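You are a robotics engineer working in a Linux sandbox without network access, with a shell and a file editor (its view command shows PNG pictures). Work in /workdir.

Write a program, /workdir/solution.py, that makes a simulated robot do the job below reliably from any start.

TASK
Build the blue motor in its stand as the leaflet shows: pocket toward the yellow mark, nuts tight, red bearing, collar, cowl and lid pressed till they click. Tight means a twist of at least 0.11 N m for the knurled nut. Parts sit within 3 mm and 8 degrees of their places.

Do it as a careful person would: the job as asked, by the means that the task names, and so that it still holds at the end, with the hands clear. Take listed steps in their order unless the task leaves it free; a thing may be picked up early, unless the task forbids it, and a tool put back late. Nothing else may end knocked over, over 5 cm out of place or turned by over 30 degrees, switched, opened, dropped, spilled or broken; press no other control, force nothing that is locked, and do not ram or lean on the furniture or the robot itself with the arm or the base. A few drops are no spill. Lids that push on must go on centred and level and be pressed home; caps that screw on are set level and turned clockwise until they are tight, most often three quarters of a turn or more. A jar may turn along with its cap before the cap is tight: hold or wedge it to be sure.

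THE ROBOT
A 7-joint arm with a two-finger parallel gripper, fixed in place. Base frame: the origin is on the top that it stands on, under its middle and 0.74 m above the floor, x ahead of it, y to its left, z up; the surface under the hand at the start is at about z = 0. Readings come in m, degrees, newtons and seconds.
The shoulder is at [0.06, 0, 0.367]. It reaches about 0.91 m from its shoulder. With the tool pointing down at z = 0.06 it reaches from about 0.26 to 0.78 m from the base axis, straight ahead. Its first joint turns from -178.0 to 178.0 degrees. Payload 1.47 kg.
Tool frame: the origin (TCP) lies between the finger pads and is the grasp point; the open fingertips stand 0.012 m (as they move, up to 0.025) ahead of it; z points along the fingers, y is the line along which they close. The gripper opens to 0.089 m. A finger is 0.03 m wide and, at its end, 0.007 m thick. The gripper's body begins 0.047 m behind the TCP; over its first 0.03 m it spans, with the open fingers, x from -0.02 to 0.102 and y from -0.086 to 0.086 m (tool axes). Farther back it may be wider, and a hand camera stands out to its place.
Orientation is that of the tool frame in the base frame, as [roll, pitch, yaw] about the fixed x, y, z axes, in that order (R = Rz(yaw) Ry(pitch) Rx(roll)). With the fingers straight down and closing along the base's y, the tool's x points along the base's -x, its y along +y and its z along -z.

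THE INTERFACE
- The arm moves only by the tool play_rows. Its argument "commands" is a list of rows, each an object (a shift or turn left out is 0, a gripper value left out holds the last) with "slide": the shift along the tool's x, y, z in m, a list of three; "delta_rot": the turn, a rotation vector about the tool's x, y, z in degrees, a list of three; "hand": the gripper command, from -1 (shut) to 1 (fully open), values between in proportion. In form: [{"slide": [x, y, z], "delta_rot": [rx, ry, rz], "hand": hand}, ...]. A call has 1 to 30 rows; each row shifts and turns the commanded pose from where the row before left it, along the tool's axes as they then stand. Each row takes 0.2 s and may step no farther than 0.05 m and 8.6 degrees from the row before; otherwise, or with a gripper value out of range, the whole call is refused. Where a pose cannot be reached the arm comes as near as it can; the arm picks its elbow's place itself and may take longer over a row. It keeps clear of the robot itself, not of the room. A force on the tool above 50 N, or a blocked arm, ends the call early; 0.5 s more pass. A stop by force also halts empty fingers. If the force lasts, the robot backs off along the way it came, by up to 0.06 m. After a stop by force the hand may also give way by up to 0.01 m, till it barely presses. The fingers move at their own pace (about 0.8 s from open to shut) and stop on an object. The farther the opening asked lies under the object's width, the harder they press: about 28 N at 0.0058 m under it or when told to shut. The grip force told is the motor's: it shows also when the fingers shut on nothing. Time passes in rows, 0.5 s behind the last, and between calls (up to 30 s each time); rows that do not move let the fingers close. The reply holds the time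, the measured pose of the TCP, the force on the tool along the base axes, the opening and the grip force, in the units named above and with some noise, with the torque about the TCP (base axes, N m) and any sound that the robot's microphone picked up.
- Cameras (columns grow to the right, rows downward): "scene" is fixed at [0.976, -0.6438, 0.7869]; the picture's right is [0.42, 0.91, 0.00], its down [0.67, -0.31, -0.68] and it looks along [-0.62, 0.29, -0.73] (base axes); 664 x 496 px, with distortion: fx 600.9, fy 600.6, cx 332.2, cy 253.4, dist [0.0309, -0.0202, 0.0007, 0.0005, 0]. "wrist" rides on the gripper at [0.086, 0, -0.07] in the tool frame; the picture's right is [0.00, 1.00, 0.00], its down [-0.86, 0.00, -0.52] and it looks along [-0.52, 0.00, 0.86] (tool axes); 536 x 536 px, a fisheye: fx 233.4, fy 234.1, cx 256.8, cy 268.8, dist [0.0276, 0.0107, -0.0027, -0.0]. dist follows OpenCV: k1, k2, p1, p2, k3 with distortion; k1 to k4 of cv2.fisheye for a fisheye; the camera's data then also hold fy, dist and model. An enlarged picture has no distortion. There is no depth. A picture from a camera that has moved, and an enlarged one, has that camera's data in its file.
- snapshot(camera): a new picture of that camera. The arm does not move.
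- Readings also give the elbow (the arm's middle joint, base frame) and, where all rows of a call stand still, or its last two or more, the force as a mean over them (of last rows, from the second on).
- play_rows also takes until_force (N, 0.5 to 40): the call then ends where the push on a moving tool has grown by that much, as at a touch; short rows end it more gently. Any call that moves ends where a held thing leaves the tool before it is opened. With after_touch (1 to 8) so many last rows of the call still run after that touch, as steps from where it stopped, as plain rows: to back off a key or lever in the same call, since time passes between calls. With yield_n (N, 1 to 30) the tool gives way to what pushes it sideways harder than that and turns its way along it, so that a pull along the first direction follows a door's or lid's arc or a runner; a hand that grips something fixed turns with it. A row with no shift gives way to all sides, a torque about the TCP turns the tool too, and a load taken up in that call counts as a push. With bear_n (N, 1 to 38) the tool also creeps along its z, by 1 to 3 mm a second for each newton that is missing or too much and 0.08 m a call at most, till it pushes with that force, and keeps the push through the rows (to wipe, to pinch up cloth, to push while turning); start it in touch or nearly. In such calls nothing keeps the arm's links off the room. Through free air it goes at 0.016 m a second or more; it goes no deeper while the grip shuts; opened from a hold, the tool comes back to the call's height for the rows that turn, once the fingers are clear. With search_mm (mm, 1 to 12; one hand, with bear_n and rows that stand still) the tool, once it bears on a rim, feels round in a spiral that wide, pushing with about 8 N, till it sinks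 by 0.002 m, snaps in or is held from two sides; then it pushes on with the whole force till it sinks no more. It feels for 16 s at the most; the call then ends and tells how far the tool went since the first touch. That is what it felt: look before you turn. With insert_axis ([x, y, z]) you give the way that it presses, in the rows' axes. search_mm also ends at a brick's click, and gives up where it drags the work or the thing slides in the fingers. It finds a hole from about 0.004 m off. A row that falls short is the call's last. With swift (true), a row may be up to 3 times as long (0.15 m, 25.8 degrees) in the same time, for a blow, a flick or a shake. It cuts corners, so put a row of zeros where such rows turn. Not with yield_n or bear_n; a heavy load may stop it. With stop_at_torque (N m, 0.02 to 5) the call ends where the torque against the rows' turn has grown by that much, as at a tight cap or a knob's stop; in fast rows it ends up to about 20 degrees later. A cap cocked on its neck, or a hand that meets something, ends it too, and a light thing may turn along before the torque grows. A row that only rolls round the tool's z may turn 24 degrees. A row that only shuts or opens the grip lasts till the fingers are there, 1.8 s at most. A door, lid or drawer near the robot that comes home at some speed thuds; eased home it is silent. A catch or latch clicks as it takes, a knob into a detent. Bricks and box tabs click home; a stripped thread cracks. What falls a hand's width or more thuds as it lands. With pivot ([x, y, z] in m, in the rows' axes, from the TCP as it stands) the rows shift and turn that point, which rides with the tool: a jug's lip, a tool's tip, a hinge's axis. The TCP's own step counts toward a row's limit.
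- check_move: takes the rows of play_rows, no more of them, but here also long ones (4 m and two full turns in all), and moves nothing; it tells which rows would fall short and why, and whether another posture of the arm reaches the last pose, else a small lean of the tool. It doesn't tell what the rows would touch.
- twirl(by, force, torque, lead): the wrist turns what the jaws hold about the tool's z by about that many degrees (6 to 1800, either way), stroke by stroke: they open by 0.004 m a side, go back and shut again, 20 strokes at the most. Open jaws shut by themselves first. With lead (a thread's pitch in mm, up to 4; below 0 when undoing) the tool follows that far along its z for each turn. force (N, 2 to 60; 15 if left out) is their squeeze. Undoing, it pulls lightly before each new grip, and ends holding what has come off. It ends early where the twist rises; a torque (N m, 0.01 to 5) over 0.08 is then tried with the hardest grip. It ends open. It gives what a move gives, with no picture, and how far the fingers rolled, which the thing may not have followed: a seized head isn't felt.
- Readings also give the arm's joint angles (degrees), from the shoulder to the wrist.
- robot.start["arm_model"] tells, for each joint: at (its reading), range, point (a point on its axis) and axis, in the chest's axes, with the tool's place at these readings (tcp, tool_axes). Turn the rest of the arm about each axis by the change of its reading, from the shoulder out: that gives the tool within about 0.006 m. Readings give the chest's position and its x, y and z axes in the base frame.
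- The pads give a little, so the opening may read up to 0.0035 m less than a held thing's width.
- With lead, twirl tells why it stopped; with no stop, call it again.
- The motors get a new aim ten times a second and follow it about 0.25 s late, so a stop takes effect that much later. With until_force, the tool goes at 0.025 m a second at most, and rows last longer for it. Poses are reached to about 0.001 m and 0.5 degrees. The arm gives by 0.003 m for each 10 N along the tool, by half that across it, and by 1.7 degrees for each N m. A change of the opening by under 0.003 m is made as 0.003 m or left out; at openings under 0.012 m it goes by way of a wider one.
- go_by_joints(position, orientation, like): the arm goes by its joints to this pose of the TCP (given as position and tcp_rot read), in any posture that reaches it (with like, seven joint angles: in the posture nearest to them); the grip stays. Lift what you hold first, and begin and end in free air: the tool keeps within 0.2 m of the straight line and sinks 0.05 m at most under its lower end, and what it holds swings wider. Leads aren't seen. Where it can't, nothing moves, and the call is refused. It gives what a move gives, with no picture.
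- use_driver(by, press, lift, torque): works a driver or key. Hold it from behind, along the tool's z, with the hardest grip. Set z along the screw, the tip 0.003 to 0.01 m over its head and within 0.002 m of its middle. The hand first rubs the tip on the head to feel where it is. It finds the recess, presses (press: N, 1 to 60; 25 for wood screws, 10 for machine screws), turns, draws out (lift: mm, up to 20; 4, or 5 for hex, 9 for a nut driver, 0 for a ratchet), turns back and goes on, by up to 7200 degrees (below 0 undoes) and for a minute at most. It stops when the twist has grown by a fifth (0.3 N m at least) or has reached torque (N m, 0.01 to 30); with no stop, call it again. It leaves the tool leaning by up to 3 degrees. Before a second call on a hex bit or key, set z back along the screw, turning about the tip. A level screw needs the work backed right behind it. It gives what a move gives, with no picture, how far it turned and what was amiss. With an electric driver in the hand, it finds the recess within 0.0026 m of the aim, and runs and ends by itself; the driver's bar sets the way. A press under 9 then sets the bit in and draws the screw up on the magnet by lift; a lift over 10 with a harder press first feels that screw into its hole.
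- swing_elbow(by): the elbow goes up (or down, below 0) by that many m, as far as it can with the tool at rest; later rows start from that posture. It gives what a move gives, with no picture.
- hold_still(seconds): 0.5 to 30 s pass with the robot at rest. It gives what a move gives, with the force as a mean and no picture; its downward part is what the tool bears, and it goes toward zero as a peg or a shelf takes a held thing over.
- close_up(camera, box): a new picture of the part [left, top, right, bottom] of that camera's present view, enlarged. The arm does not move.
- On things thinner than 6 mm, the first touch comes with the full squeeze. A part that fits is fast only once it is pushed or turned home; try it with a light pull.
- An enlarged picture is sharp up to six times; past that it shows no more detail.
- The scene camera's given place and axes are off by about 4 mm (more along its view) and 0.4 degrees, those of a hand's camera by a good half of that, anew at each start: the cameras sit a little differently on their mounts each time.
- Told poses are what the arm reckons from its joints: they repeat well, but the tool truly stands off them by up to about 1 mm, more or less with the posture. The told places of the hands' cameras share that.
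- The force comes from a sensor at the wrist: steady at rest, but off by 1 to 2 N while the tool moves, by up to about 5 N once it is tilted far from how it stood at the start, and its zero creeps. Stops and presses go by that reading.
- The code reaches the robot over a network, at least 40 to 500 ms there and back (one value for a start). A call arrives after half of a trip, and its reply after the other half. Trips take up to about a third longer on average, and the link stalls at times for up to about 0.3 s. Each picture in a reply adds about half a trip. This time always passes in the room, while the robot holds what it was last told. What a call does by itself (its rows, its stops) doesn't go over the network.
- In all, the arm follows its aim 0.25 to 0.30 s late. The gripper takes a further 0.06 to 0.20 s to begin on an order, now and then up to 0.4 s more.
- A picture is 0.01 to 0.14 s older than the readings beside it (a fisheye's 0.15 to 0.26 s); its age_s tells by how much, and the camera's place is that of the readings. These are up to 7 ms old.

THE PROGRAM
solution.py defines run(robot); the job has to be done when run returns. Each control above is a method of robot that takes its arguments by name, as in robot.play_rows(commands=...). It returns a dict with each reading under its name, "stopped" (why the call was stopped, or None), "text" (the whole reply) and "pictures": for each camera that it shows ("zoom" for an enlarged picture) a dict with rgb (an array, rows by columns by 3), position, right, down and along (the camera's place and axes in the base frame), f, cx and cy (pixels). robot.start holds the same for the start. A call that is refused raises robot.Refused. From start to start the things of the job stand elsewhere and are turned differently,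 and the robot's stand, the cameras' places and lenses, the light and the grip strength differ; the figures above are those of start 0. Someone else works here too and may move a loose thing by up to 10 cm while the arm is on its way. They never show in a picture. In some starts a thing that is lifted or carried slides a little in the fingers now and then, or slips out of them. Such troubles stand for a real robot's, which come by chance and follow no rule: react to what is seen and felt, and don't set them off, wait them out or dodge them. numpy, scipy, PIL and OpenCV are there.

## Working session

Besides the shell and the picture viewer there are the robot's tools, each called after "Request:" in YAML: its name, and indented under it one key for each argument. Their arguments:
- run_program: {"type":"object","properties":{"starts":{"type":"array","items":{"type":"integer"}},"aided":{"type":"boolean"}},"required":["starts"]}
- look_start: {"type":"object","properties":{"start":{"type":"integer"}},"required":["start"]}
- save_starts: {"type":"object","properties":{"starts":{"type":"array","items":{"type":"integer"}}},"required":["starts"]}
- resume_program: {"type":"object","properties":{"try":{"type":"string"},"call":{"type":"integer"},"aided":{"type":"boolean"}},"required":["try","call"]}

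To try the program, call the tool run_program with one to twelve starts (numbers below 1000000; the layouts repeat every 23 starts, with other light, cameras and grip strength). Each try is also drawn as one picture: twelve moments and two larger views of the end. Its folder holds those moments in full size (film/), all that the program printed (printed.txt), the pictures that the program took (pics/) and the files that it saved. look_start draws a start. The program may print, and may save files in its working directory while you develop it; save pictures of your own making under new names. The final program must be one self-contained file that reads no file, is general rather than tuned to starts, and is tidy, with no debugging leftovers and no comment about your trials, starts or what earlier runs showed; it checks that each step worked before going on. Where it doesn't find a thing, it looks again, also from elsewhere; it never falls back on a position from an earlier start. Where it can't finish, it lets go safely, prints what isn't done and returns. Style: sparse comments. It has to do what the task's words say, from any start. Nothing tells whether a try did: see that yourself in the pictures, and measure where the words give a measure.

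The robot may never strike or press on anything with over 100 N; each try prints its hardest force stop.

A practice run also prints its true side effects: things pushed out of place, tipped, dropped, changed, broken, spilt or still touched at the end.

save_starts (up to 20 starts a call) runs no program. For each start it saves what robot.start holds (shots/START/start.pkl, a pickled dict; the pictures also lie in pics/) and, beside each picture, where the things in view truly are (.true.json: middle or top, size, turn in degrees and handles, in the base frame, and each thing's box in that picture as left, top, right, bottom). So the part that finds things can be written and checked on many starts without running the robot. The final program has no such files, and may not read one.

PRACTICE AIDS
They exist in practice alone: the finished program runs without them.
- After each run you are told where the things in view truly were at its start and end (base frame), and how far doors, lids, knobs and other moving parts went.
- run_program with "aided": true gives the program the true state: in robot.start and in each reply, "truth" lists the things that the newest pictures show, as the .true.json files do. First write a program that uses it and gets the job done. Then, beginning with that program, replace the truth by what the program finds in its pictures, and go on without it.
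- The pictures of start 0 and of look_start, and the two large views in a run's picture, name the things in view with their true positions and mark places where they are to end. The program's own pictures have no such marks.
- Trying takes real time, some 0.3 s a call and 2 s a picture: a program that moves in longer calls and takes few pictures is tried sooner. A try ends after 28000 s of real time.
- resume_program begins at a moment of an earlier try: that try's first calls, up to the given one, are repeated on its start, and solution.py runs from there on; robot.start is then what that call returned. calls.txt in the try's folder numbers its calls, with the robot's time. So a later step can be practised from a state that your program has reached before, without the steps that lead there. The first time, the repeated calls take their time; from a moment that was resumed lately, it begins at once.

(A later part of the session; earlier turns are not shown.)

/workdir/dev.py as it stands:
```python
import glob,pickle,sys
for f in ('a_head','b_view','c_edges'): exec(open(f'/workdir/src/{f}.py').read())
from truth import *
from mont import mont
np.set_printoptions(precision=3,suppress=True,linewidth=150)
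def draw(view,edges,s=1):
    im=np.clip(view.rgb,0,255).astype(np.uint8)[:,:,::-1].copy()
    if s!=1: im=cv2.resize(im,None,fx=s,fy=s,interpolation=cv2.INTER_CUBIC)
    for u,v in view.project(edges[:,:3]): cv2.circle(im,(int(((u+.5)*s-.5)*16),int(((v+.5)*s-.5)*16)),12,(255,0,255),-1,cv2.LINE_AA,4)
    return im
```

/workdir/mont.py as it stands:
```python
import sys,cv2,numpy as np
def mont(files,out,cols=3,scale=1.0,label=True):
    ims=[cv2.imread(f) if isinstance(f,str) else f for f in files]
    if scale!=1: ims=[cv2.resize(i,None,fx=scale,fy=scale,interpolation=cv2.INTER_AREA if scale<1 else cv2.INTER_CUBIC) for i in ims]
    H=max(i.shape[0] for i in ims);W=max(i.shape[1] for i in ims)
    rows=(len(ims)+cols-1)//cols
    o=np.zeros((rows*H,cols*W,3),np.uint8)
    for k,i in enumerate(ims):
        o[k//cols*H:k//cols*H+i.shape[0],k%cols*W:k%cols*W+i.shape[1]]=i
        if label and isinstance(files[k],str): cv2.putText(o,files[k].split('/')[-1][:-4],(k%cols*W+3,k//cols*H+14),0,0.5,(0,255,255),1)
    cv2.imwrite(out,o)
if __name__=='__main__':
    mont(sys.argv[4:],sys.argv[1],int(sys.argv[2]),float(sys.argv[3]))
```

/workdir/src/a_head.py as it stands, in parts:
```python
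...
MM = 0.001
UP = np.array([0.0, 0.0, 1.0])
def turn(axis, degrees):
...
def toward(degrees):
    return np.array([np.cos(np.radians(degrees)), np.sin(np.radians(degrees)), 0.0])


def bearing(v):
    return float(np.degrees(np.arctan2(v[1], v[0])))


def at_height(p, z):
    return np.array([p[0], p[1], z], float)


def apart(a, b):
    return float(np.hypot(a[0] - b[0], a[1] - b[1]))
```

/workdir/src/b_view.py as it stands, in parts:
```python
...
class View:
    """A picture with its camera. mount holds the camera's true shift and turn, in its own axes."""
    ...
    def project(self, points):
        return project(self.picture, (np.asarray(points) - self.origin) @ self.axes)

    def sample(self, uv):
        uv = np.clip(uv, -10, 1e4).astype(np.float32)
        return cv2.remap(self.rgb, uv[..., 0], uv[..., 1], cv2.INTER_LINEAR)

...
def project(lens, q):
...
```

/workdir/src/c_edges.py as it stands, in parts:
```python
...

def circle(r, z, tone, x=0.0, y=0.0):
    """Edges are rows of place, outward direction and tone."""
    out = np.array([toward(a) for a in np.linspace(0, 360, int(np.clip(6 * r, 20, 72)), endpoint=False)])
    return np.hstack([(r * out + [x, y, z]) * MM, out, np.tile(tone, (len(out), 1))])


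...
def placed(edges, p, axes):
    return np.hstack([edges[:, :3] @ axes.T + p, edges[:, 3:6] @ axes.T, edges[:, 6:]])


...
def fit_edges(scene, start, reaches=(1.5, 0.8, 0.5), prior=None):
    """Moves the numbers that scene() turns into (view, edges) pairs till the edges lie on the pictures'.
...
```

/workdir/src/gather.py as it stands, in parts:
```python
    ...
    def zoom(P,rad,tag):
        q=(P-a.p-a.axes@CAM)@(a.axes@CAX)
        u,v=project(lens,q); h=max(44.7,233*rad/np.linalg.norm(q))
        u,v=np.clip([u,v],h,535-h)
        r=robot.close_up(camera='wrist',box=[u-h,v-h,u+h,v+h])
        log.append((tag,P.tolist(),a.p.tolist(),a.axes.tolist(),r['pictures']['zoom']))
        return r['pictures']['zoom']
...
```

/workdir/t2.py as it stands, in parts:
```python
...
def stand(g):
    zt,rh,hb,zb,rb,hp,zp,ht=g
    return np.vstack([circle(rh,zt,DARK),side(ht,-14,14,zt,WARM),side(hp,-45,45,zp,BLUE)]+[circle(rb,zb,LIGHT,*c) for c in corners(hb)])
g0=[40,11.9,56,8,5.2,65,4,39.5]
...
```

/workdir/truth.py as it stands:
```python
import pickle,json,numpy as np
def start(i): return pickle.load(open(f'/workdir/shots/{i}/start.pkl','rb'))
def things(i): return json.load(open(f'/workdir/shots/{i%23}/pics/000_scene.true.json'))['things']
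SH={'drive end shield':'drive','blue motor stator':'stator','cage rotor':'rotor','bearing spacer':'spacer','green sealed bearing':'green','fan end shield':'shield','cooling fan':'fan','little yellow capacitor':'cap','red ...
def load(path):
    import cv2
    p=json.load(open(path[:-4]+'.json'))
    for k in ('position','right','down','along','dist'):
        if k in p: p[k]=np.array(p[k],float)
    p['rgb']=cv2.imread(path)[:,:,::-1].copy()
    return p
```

View /workdir/v/a.png

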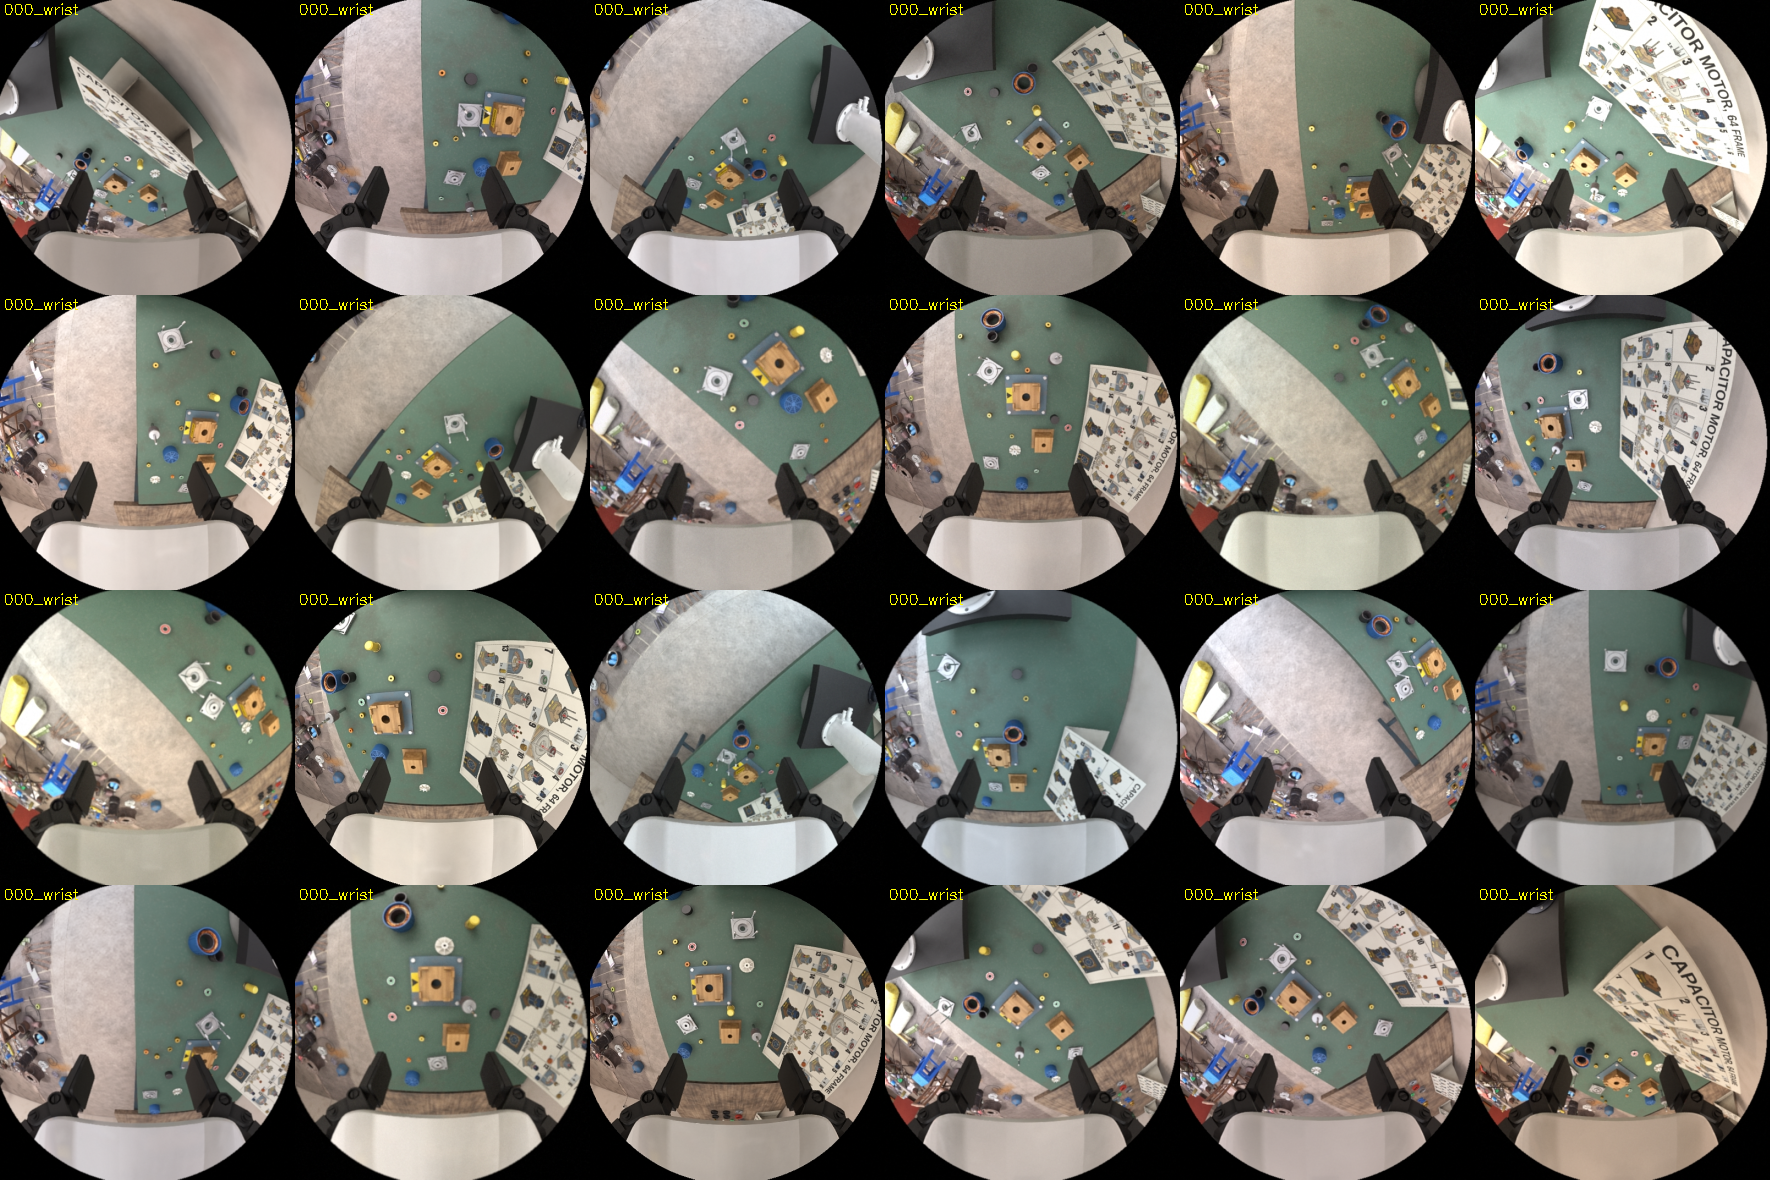

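```bash
cd /workdir; sed -i 's/np.linspace(0, 360, int(np.clip(6 \* r, 20, 72)), endpoint=False)/np.linspace(0, 360, count, endpoint=False)/; s/def circle(r, z, tone, x=0.0, y=0.0):/def circle(r, z, tone, x=0.0, y=0.0, count=60):/' src/c_edges.py; sed -i 's/circle(rb,zb,LIGHT,\*c)/circle(rb,zb,LIGHT,*c,24)/' t2.py; rm v/a.png; time python3 t2.py
```

```text
[ 397.158 -225.649    0.169] 0.63 0.66
[ 396.42  -226.038    0.115] 0.6 0.63
[ 399.453 -226.024    0.2  ] 0.65 0.65
[ 400.121 -226.747    0.148] 0.63 0.7
[ 399.595 -223.831    0.175] 0.66 0.65
[ 400.184 -223.209    0.152] 0.66 0.66
[ 398.598 -224.893   -0.101   -0.823    0.269    0.907   -0.234   -0.075    0.274] 0.6066176470588235
[ 398.576 -224.846   -0.002   -0.423    1.284   -0.483   -0.171   -0.108    0.133   38.987   11.994   55.915    8.903    4.944   65.607    4.
   39.778] 0.8819444444444444
[510.802 339.011  44.693] 0.59 0.64
[511.271 338.393  44.698] 0.56 0.58
[509.4   334.424  44.725] 0.54 0.62
[509.651 335.175  44.717] 0.45 0.54
[513.765 333.93   44.706] 0.58 0.62
[513.575 333.993  44.677] 0.49 0.6
[511.961 336.098  44.86   -0.833  -2.868  -0.344   0.085   0.292   0.054] 0.6245915032679739
[512.032 336.103  44.849  -0.645  -1.695  -1.634   0.204   0.282   0.005  38.873  11.975  55.983   8.965   4.977  65.623   4.     39.9  ] 0.8541666666666666
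[368.398 198.164  44.953] 0.25 0.3
[367.64  196.724  45.116] 0.13 0.35
[371.194 190.649  44.922] 0.23 0.29
[370.206 190.702  44.369] 0.19 0.29
[373.128 198.497  45.156] 0.23 0.3
[373.551 192.998  45.206] 0.22 0.32
[370.514 195.662  44.869  -2.422  -4.7     4.782  -0.231   0.031   0.089] 0.5759803921568627
[370.577 195.693  45.001  -2.439  -3.161   3.293  -0.067   0.104  -0.026  38.964  11.998  56.051   8.643   5.038  65.732   4.     39.912] 0.8370098039215687
real	0m12.355s
user	0m22.096s
sys	0m0.159s
```

```bash
cd /workdir; cat >> dev.py <<'E'
def grid_img(view,o,ex,ey,x0,x1,y0,y1,s,grid=5,gamma=0.8):
    xs=np.arange(x0,x1,s);ys=np.arange(y0,y1,s)
    X,Y=np.meshgrid(xs,ys)
    im=view.sample(view.project(o+(X[...,None]*np.array(ex)+Y[...,None]*np.array(ey))/1000))[:,:,::-1]
    im=(255*np.clip(im/255.,0,1)**gamma).astype(np.uint8).copy()
    if grid:
        ov=im.copy()
        for x in range(int(np.ceil(x0/grid))*grid,int(x1),grid):
            c=int(round((x-x0)/s)); cv2.line(ov,(c,0),(c,len(ys)),(0,0,255),1)
        for y in range(int(np.ceil(y0/grid))*grid,int(y1),grid):
            c=int(round((y-y0)/s)); cv2.line(ov,(0,c),(len(xs),c),(0,0,255),1)
        im=cv2.addWeighted(im,0.75,ov,0.25,0)
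        for x in range(int(np.ceil(x0/grid/2))*grid*2,int(x1),grid*2): cv2.putText(im,str(x),(int((x-x0)/s)-8,10),0,0.35,(255,255,0),1)
        for y in range(int(np.ceil(y0/grid/2))*grid*2,int(y1),grid*2): cv2.putText(im,str(-y),(0,int((y-y0)/s)+3),0,0.35,(255,255,0),1)
    return im
E
cat > t3.py <<'E'
from dev import *
S,yaw,g,log=pickle.load(open('runs/011_start0/gather.pkl','rb')); M=pickle.load(open('runs/011_start0/mount.pkl','rb'))
F=sorted(glob.glob('runs/006_start0/pics/*zoom.png'))
names='drive stator rotor spacer green shield fan cap red nut collar cowl lid'.split()
T={}
for t in things(0): T.setdefault(SH[t['name']],t)
V={n:[View(load(F[2*i+k]),g,M) for k in (0,1)] for i,n in enumerate(names)}
for l in log:
    if l[0] in SH and apart(l[1],T[SH[l[0]]]['centre'])<0.002: V[SH[l[0]]].append(View(l[4],g,M))
def free(n,circles,extra=lambda x:[],x0=[],c=None):
    t=T[n]; c=np.array(t['centre'])*1000 if c is None else c
    def scene(x):
        k=3+2*len(circles)
        E=np.vstack([circle(x[3+2*i],x[4+2*i],cc[2]) for i,cc in enumerate(circles)]+extra(x[k:]))
        return [(v,placed(E,at_height(x*MM,0),turn('z',x[2]))) for v in V[n]]
    s=np.r_[c[:2],t['yaw'],[q for cc in circles for q in cc[:2]],x0]
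    pr=np.r_[0,0,1e-3,np.full(len(s)-3,100)]
    x,q=fit_edges(scene,s,(1.5,1.0),prior=pr)
    x,q=fit_edges(scene,x,(0.7,0.5,0.4),prior=pr*0.002)
    print(n,x[:2]-np.array(t['centre'][:2])*1000,round(x[2]-t['yaw'],2),x[3:].round(2),round(q,2))
    return x,[draw(*a) for a in scene(x)]
if __name__=='__main__':
    ims=[]
    for n,h in (('rotor',135),('cap',55),('cowl',55),('fan',30),('lid',30),('shield',40)):
        v=V[n][1]; c=at_height(T[n]['centre'],0); e=toward(bearing(v.origin-c)+90); s=(h+15)/560
        ims.append(grid_img(v,c,e,-UP,-250*s,250*s,-h,15,s))
    mont(ims,'v/a.png',3)
    ims=[]
    for n,h,w in (('drive',11,45),('stator',50,55),('shield',8,48),('cowl',36,32),('red',8,16),('green',7,16),('spacer',7,12),('nut',14,12)):
        v=V[n][0 if n not in('shield','green','spacer') else 2]; t=T[n]; c=at_height(t['centre'],h*MM)
        ims.append(grid_img(v,c,toward(t['yaw']),toward(t['yaw']-90),-w,w,-w,w,w/235))
    mont(ims,'v/b.png',4)
E
python3 t3.py
```

```text
(no output)
```

View /workdir/v/a.png

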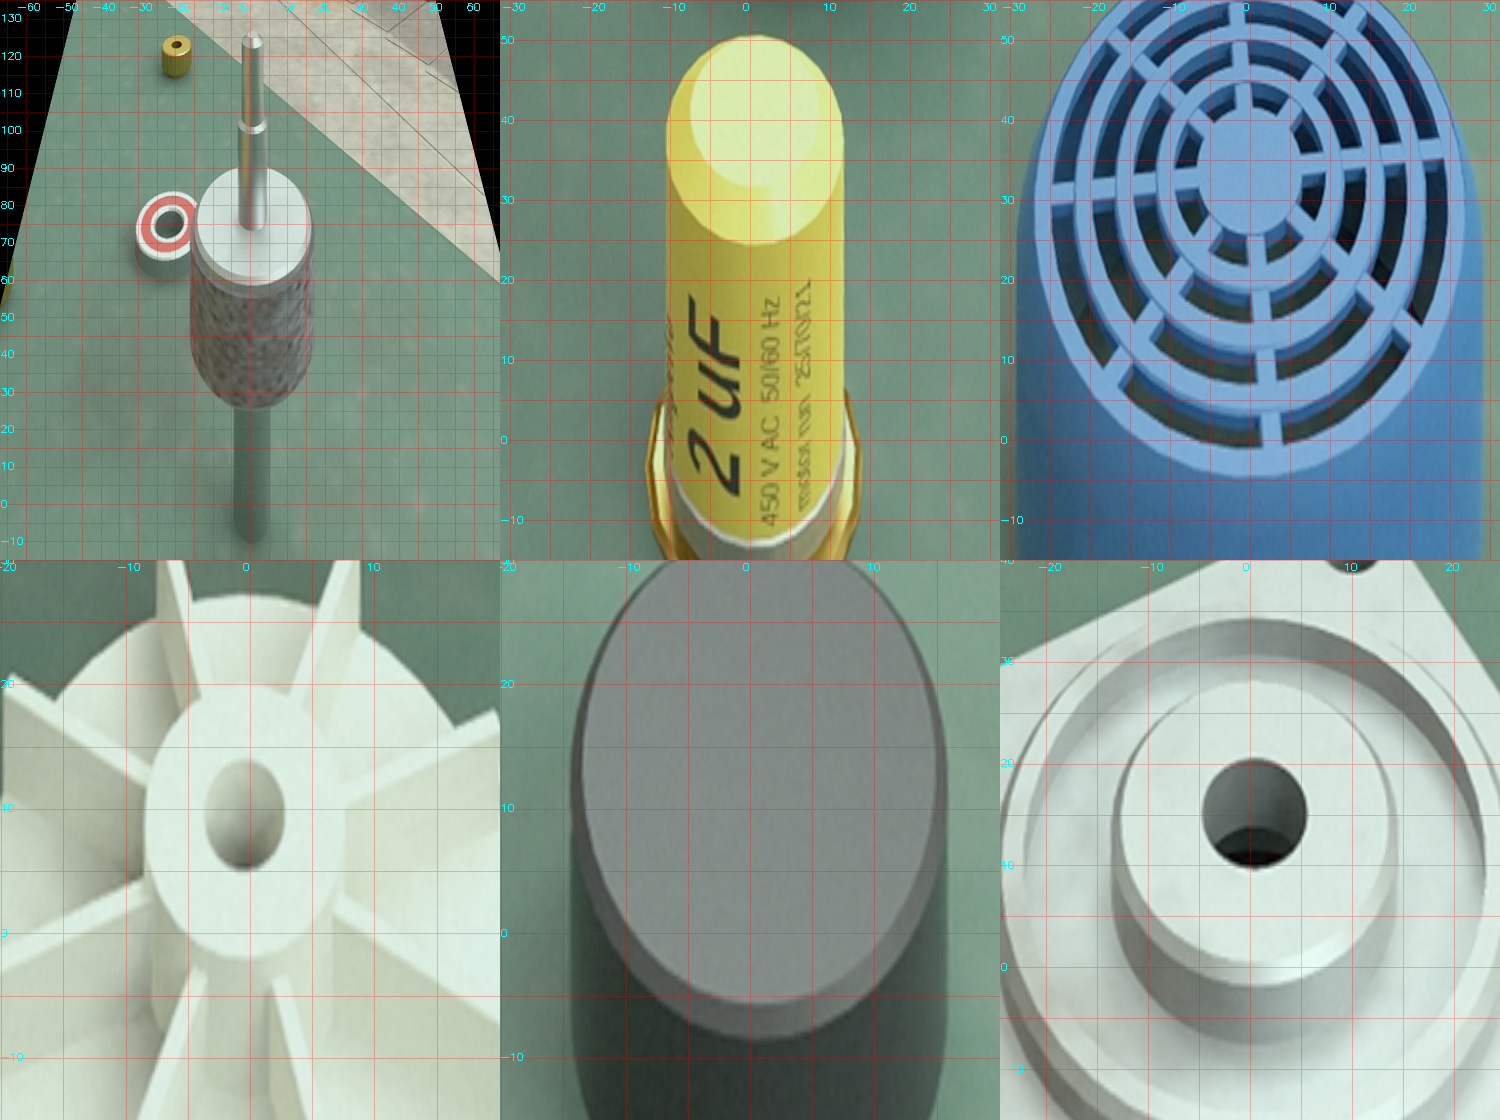

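View /workdir/v/b.png

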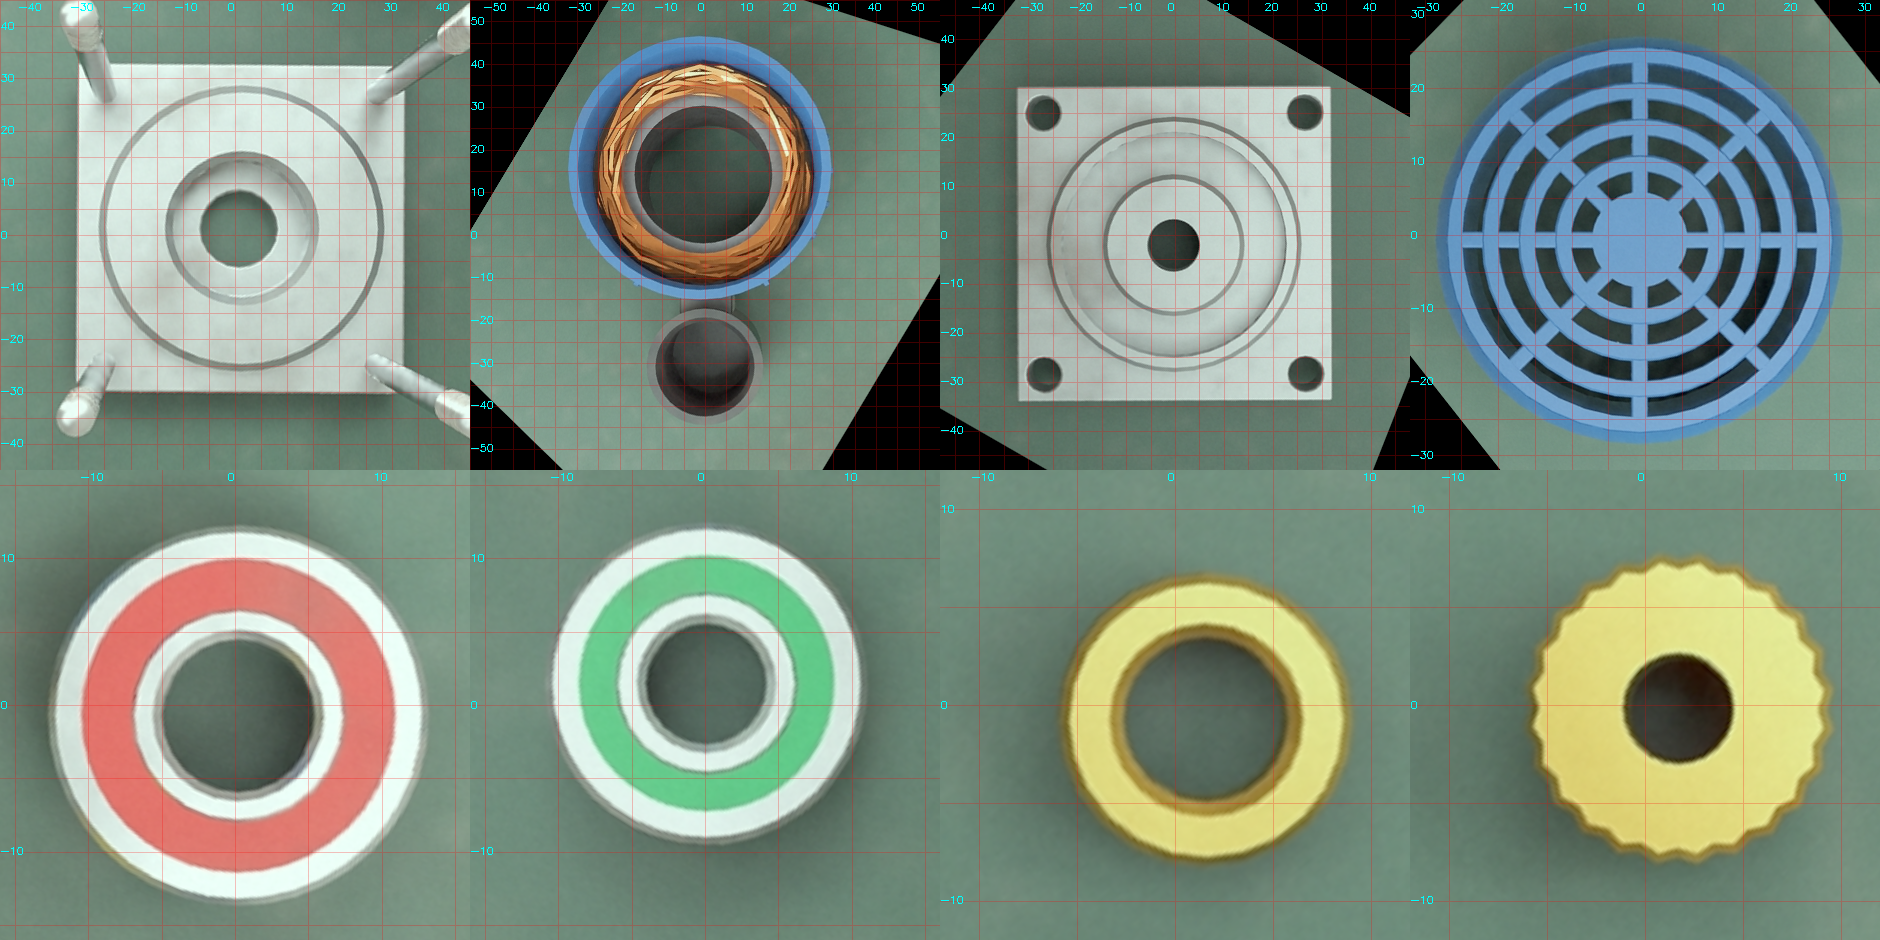

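```bash
cd /workdir && ls && wc -l src/* *.py && cat src/a_head.py src/b_view.py src/c_edges.py
```

```text
base.py
dev.py
kin0.py
mont.py
pics
rect.py
runs
shots
solution.py
src
start0
t1.py
t2.py
t3.py
truth.py
v
   42 src/a_head.py
   82 src/b_view.py
   86 src/c_edges.py
  100 src/d_arm.py
   51 src/gather.py
   54 base.py
   25 dev.py
   15 kin0.py
   13 mont.py
   19 rect.py
  275 solution.py
   14 t1.py
   23 t2.py
   32 t3.py
   11 truth.py
  842 total
"""Builds the capacitor motor of the leaflet in its stand.

Lengths are in metres and angles in degrees, except in the part drawings, which are in millimetres.
"""
from dataclasses import dataclass, field

import cv2
import numpy as np
from scipy.optimize import least_squares
from scipy.spatial.transform import Rotation

MM = 0.001
UP = np.array([0.0, 0.0, 1.0])


def turn(axis, degrees):
    c, s = np.cos(np.radians(degrees)), np.sin(np.radians(degrees))
    i, j = {"x": (1, 2), "y": (2, 0), "z": (0, 1)}[axis]
    m = np.eye(3)
    m[i, i] = m[j, j] = c
    m[i, j], m[j, i] = -s, s
    return m


def wrap(degrees, period=360.0):
    return (degrees + period / 2) % period - period / 2


def toward(degrees):
    return np.array([np.cos(np.radians(degrees)), np.sin(np.radians(degrees)), 0.0])


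def bearing(v):
    return float(np.degrees(np.arctan2(v[1], v[0])))


def at_height(p, z):
    return np.array([p[0], p[1], z], float)


def apart(a, b):
    return float(np.hypot(a[0] - b[0], a[1] - b[1]))
BENCH_GREEN = np.array([92.0, 122.0, 104.0])


def colour_gain(rgb):
    """Gain that gives the green bench top its reference colour."""
    px = cv2.blur(rgb, (3, 3)).reshape(-1, 3).astype(float)
    r, g, b = px.T
    green = px[(g > 1.04 * r) & (g > b) & (g > 40) & (g < 1.9 * r) & (g < 1.6 * b)]
    return BENCH_GREEN / np.median(green, axis=0) if len(green) > 500 else np.ones(3)


class View:
    """A picture with its camera. mount holds the camera's true shift and turn, in its own axes."""

    def __init__(self, picture, gain, mount=np.zeros(6)):
        self.picture = picture
        self.rgb = picture["rgb"].astype(np.float32) * np.float32(gain)
        self.set_mount(mount)

    def set_mount(self, mount):
        told = np.array([self.picture[k] for k in ("right", "down", "along")], float).T
        self.origin = self.picture["position"] + told @ mount[:3]
        self.axes = told @ Rotation.from_rotvec(mount[3:]).as_matrix()

    def project(self, points):
        return project(self.picture, (np.asarray(points) - self.origin) @ self.axes)

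    def sample(self, uv):
        uv = np.clip(uv, -10, 1e4).astype(np.float32)
        return cv2.remap(self.rgb, uv[..., 0], uv[..., 1], cv2.INTER_LINEAR)

    def holds(self, uv, border=2):
        h, w = self.rgb.shape[:2]
        return (uv[..., 0] > border) & (uv[..., 0] < w - 1 - border) & (uv[..., 1] > border) & (uv[..., 1] < h - 1 - border)

    def plan(self, grid, z):
        """The picture as seen from straight above, true for things at height z."""
        return self.sample(self.project(grid.points(z)))


def project(lens, q):
    x, y, z = np.moveaxis(q, -1, 0)
    if lens.get("model") == "fisheye":
        r = np.hypot(x, y) + 1e-12
        t = np.arctan2(r, z)
        t = t * np.polyval([*lens["dist"][::-1], 1], t * t)
        x, y = x / r * t, y / r * t
    else:
        x, y = x / np.maximum(z, 1e-3), y / np.maximum(z, 1e-3)
        if lens.get("model") == "radial":
            k1, k2, _, _, k3 = lens["dist"]
            grow = np.polyval([k3, k2, k1, 1], np.minimum(x * x + y * y, 1.0))
            x, y = x * grow, y * grow
    return np.stack([lens["f"] * x + lens["cx"], lens.get("fy", lens["f"]) * y + lens["cy"]], -1)


class Grid:
    """A level raster round a middle, turned by yaw."""

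    def __init__(self, middle, half_x, half_y, cell, yaw=0.0):
        self.cell = cell
        x, y = np.meshgrid(*(np.arange(-round(h / cell), round(h / cell) + 1) * cell for h in (half_x, half_y)))
        self.xy = np.stack([x, y], -1) @ turn("z", yaw)[:2, :2].T + np.asarray(middle)[:2]

    def points(self, z):
        return np.dstack([self.xy, np.full(self.xy.shape[:2], z)])

    def ring_mean(self, image, inner, outer):
        n = int(outer / self.cell + 1)
        r = np.hypot(*np.mgrid[-n:n + 1, -n:n + 1]) * self.cell
        kernel = np.clip((outer - r) / self.cell + 0.5, 0, 1)
        if inner > 0:
            kernel *= np.clip((r - inner) / self.cell + 0.5, 0, 1)
        return cv2.filter2D(image.astype(np.float32), -1, np.float32(kernel / kernel.sum()))

    def peaks(self, score, floor, spacing, count=8):
        score, found = score.copy(), []
        while len(found) < count and score.max() > floor:
            i = np.unravel_index(score.argmax(), score.shape)
            found.append((float(score[i]), self.xy[i].copy()))
            score[np.linalg.norm(self.xy - self.xy[i], axis=-1) < spacing] = -np.inf
        return found
# How the colour inside an edge differs from that outside; ANY takes each kind of change.
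ANY = (0.0, 0.0, 0.0)
LIGHT, DARK = (0.58, 0.58, 0.58), (-0.58, -0.58, -0.58)
RED, GREEN, BLUE = (0.82, -0.41, -0.41), (-0.82, 0.41, -0.41), (-0.71, 0.0, 0.71)
YELLOW, WARM = (0.6, 0.45, -0.66), (0.9, 0.3, -0.3)


def less(tone):
    return tuple(-c for c in tone)


def circle(r, z, tone, x=0.0, y=0.0, count=60):
    """Edges are rows of place, outward direction and tone."""
    out = np.array([toward(a) for a in np.linspace(0, 360, count, endpoint=False)])
    return np.hstack([(r * out + [x, y, z]) * MM, out, np.tile(tone, (len(out), 1))])


def side(x, y0, y1, z, tone, turns=(0, 90, 180, 270)):
    y = np.linspace(y0, y1, int(abs(y1 - y0) / 2) + 2)
    return np.array([[*turn("z", a) @ [x * MM, v * MM, z * MM], *toward(a), *tone] for a in turns for v in y])


def corners(offset):
    return [(offset, offset), (-offset, offset), (-offset, -offset), (offset, -offset)]


def placed(edges, p, axes):
    return np.hstack([edges[:, :3] @ axes.T + p, edges[:, 3:6] @ axes.T, edges[:, 6:]])


def contrast(change, tone):
    signed = (change * tone).sum(-1)
    return np.where(np.any(tone != 0, -1), signed, np.linalg.norm(change, axis=-1))


def edge_strength(view, edges, gap=0.5 * MM):
    inner, outer = (view.project(edges[..., :3] + s * gap * edges[..., 3:6]) for s in (-1, 1))
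    change = contrast(view.sample(inner) - view.sample(outer), edges[..., 6:])
    return (np.tanh(change / 30) * view.holds(inner)).mean(-1)


def find_edges(view, edges, reach):
    """For each edge point: the picture's edge next to it, its normal per mm, and whether there is one."""
    p, out = edges[:, :3], edges[:, 3:6]
    uv = view.project(p)
    along = view.project(p + MM * np.cross(UP, out)) - uv
    along /= np.linalg.norm(along, axis=1, keepdims=True)
    normal = along[:, ::-1] * [1, -1]
    per_mm = ((view.project(p + MM * out) - uv) * normal).sum(1, keepdims=True)
    normal *= np.sign(per_mm)
    per_mm = np.abs(per_mm)
    half = max(2.5, reach / MM * np.median(per_mm))
    s = np.arange(-int(2 * half) - 6, int(2 * half) + 7) / 2
    lines = uv[:, None] + s[:, None] * normal[:, None]
    profile = sum(view.sample(lines + k * along[:, None]) for k in (-2, 0, 2)) / 3
    profile = cv2.GaussianBlur(profile, (7, 1), 1.5)
    change = contrast(profile[:, :-4] - profile[:, 4:], edges[:, None, 6:])
    s = s[2:-2]
    crest = (change[:, 1:-1] >= change[:, :-2]) & (change[:, 1:-1] > change[:, 2:]) & (np.abs(s[1:-1]) <= half)
    merit = crest * np.sqrt(np.maximum(change[:, 1:-1], 0)) * np.exp(-0.5 * (s[1:-1] / half) ** 2)
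    i, rows = merit.argmax(1) + 1, np.arange(len(p))
    a, b, c = change[rows, i - 1], change[rows, i], change[rows, i + 1]
    offset = s[i] + 0.25 * (a - c) / np.minimum(a - 2 * b + c, -1e-6)
    good = (merit.max(1) > 0) & (b > 5) & view.holds(uv, half + 3)
    return uv + offset[:, None] * normal, normal / per_mm, good


def fit_edges(scene, start, reaches=(1.5, 0.8, 0.5), prior=None):
    """Moves the numbers that scene() turns into (view, edges) pairs till the edges lie on the pictures'.

    Gives the numbers and the share of edge points that were found in place.
    """
    x = np.array(start, float)
    for reach in reaches:
        found = [find_edges(view, edges, reach * MM) for view, edges in scene(x)]

        def misses(x):
            return np.concatenate([(((view.project(edges[:, :3]) - uv) * normal).sum(1))[good]
                                   for (view, edges), (uv, normal, good) in zip(scene(x), found)])

        if len(misses(x)) < 8:
            return x, 0.0
        held = (lambda x: (x - start) * prior) if prior is not None else (lambda x: [])
        x = least_squares(lambda x: np.r_[misses(x), held(x)], x, loss="cauchy", f_scale=0.2 * reach,
                          x_scale="jac", max_nfev=15).x
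    return x, float((np.abs(misses(x)) < 0.35).sum() / sum(len(good) for _, _, good in found))
```

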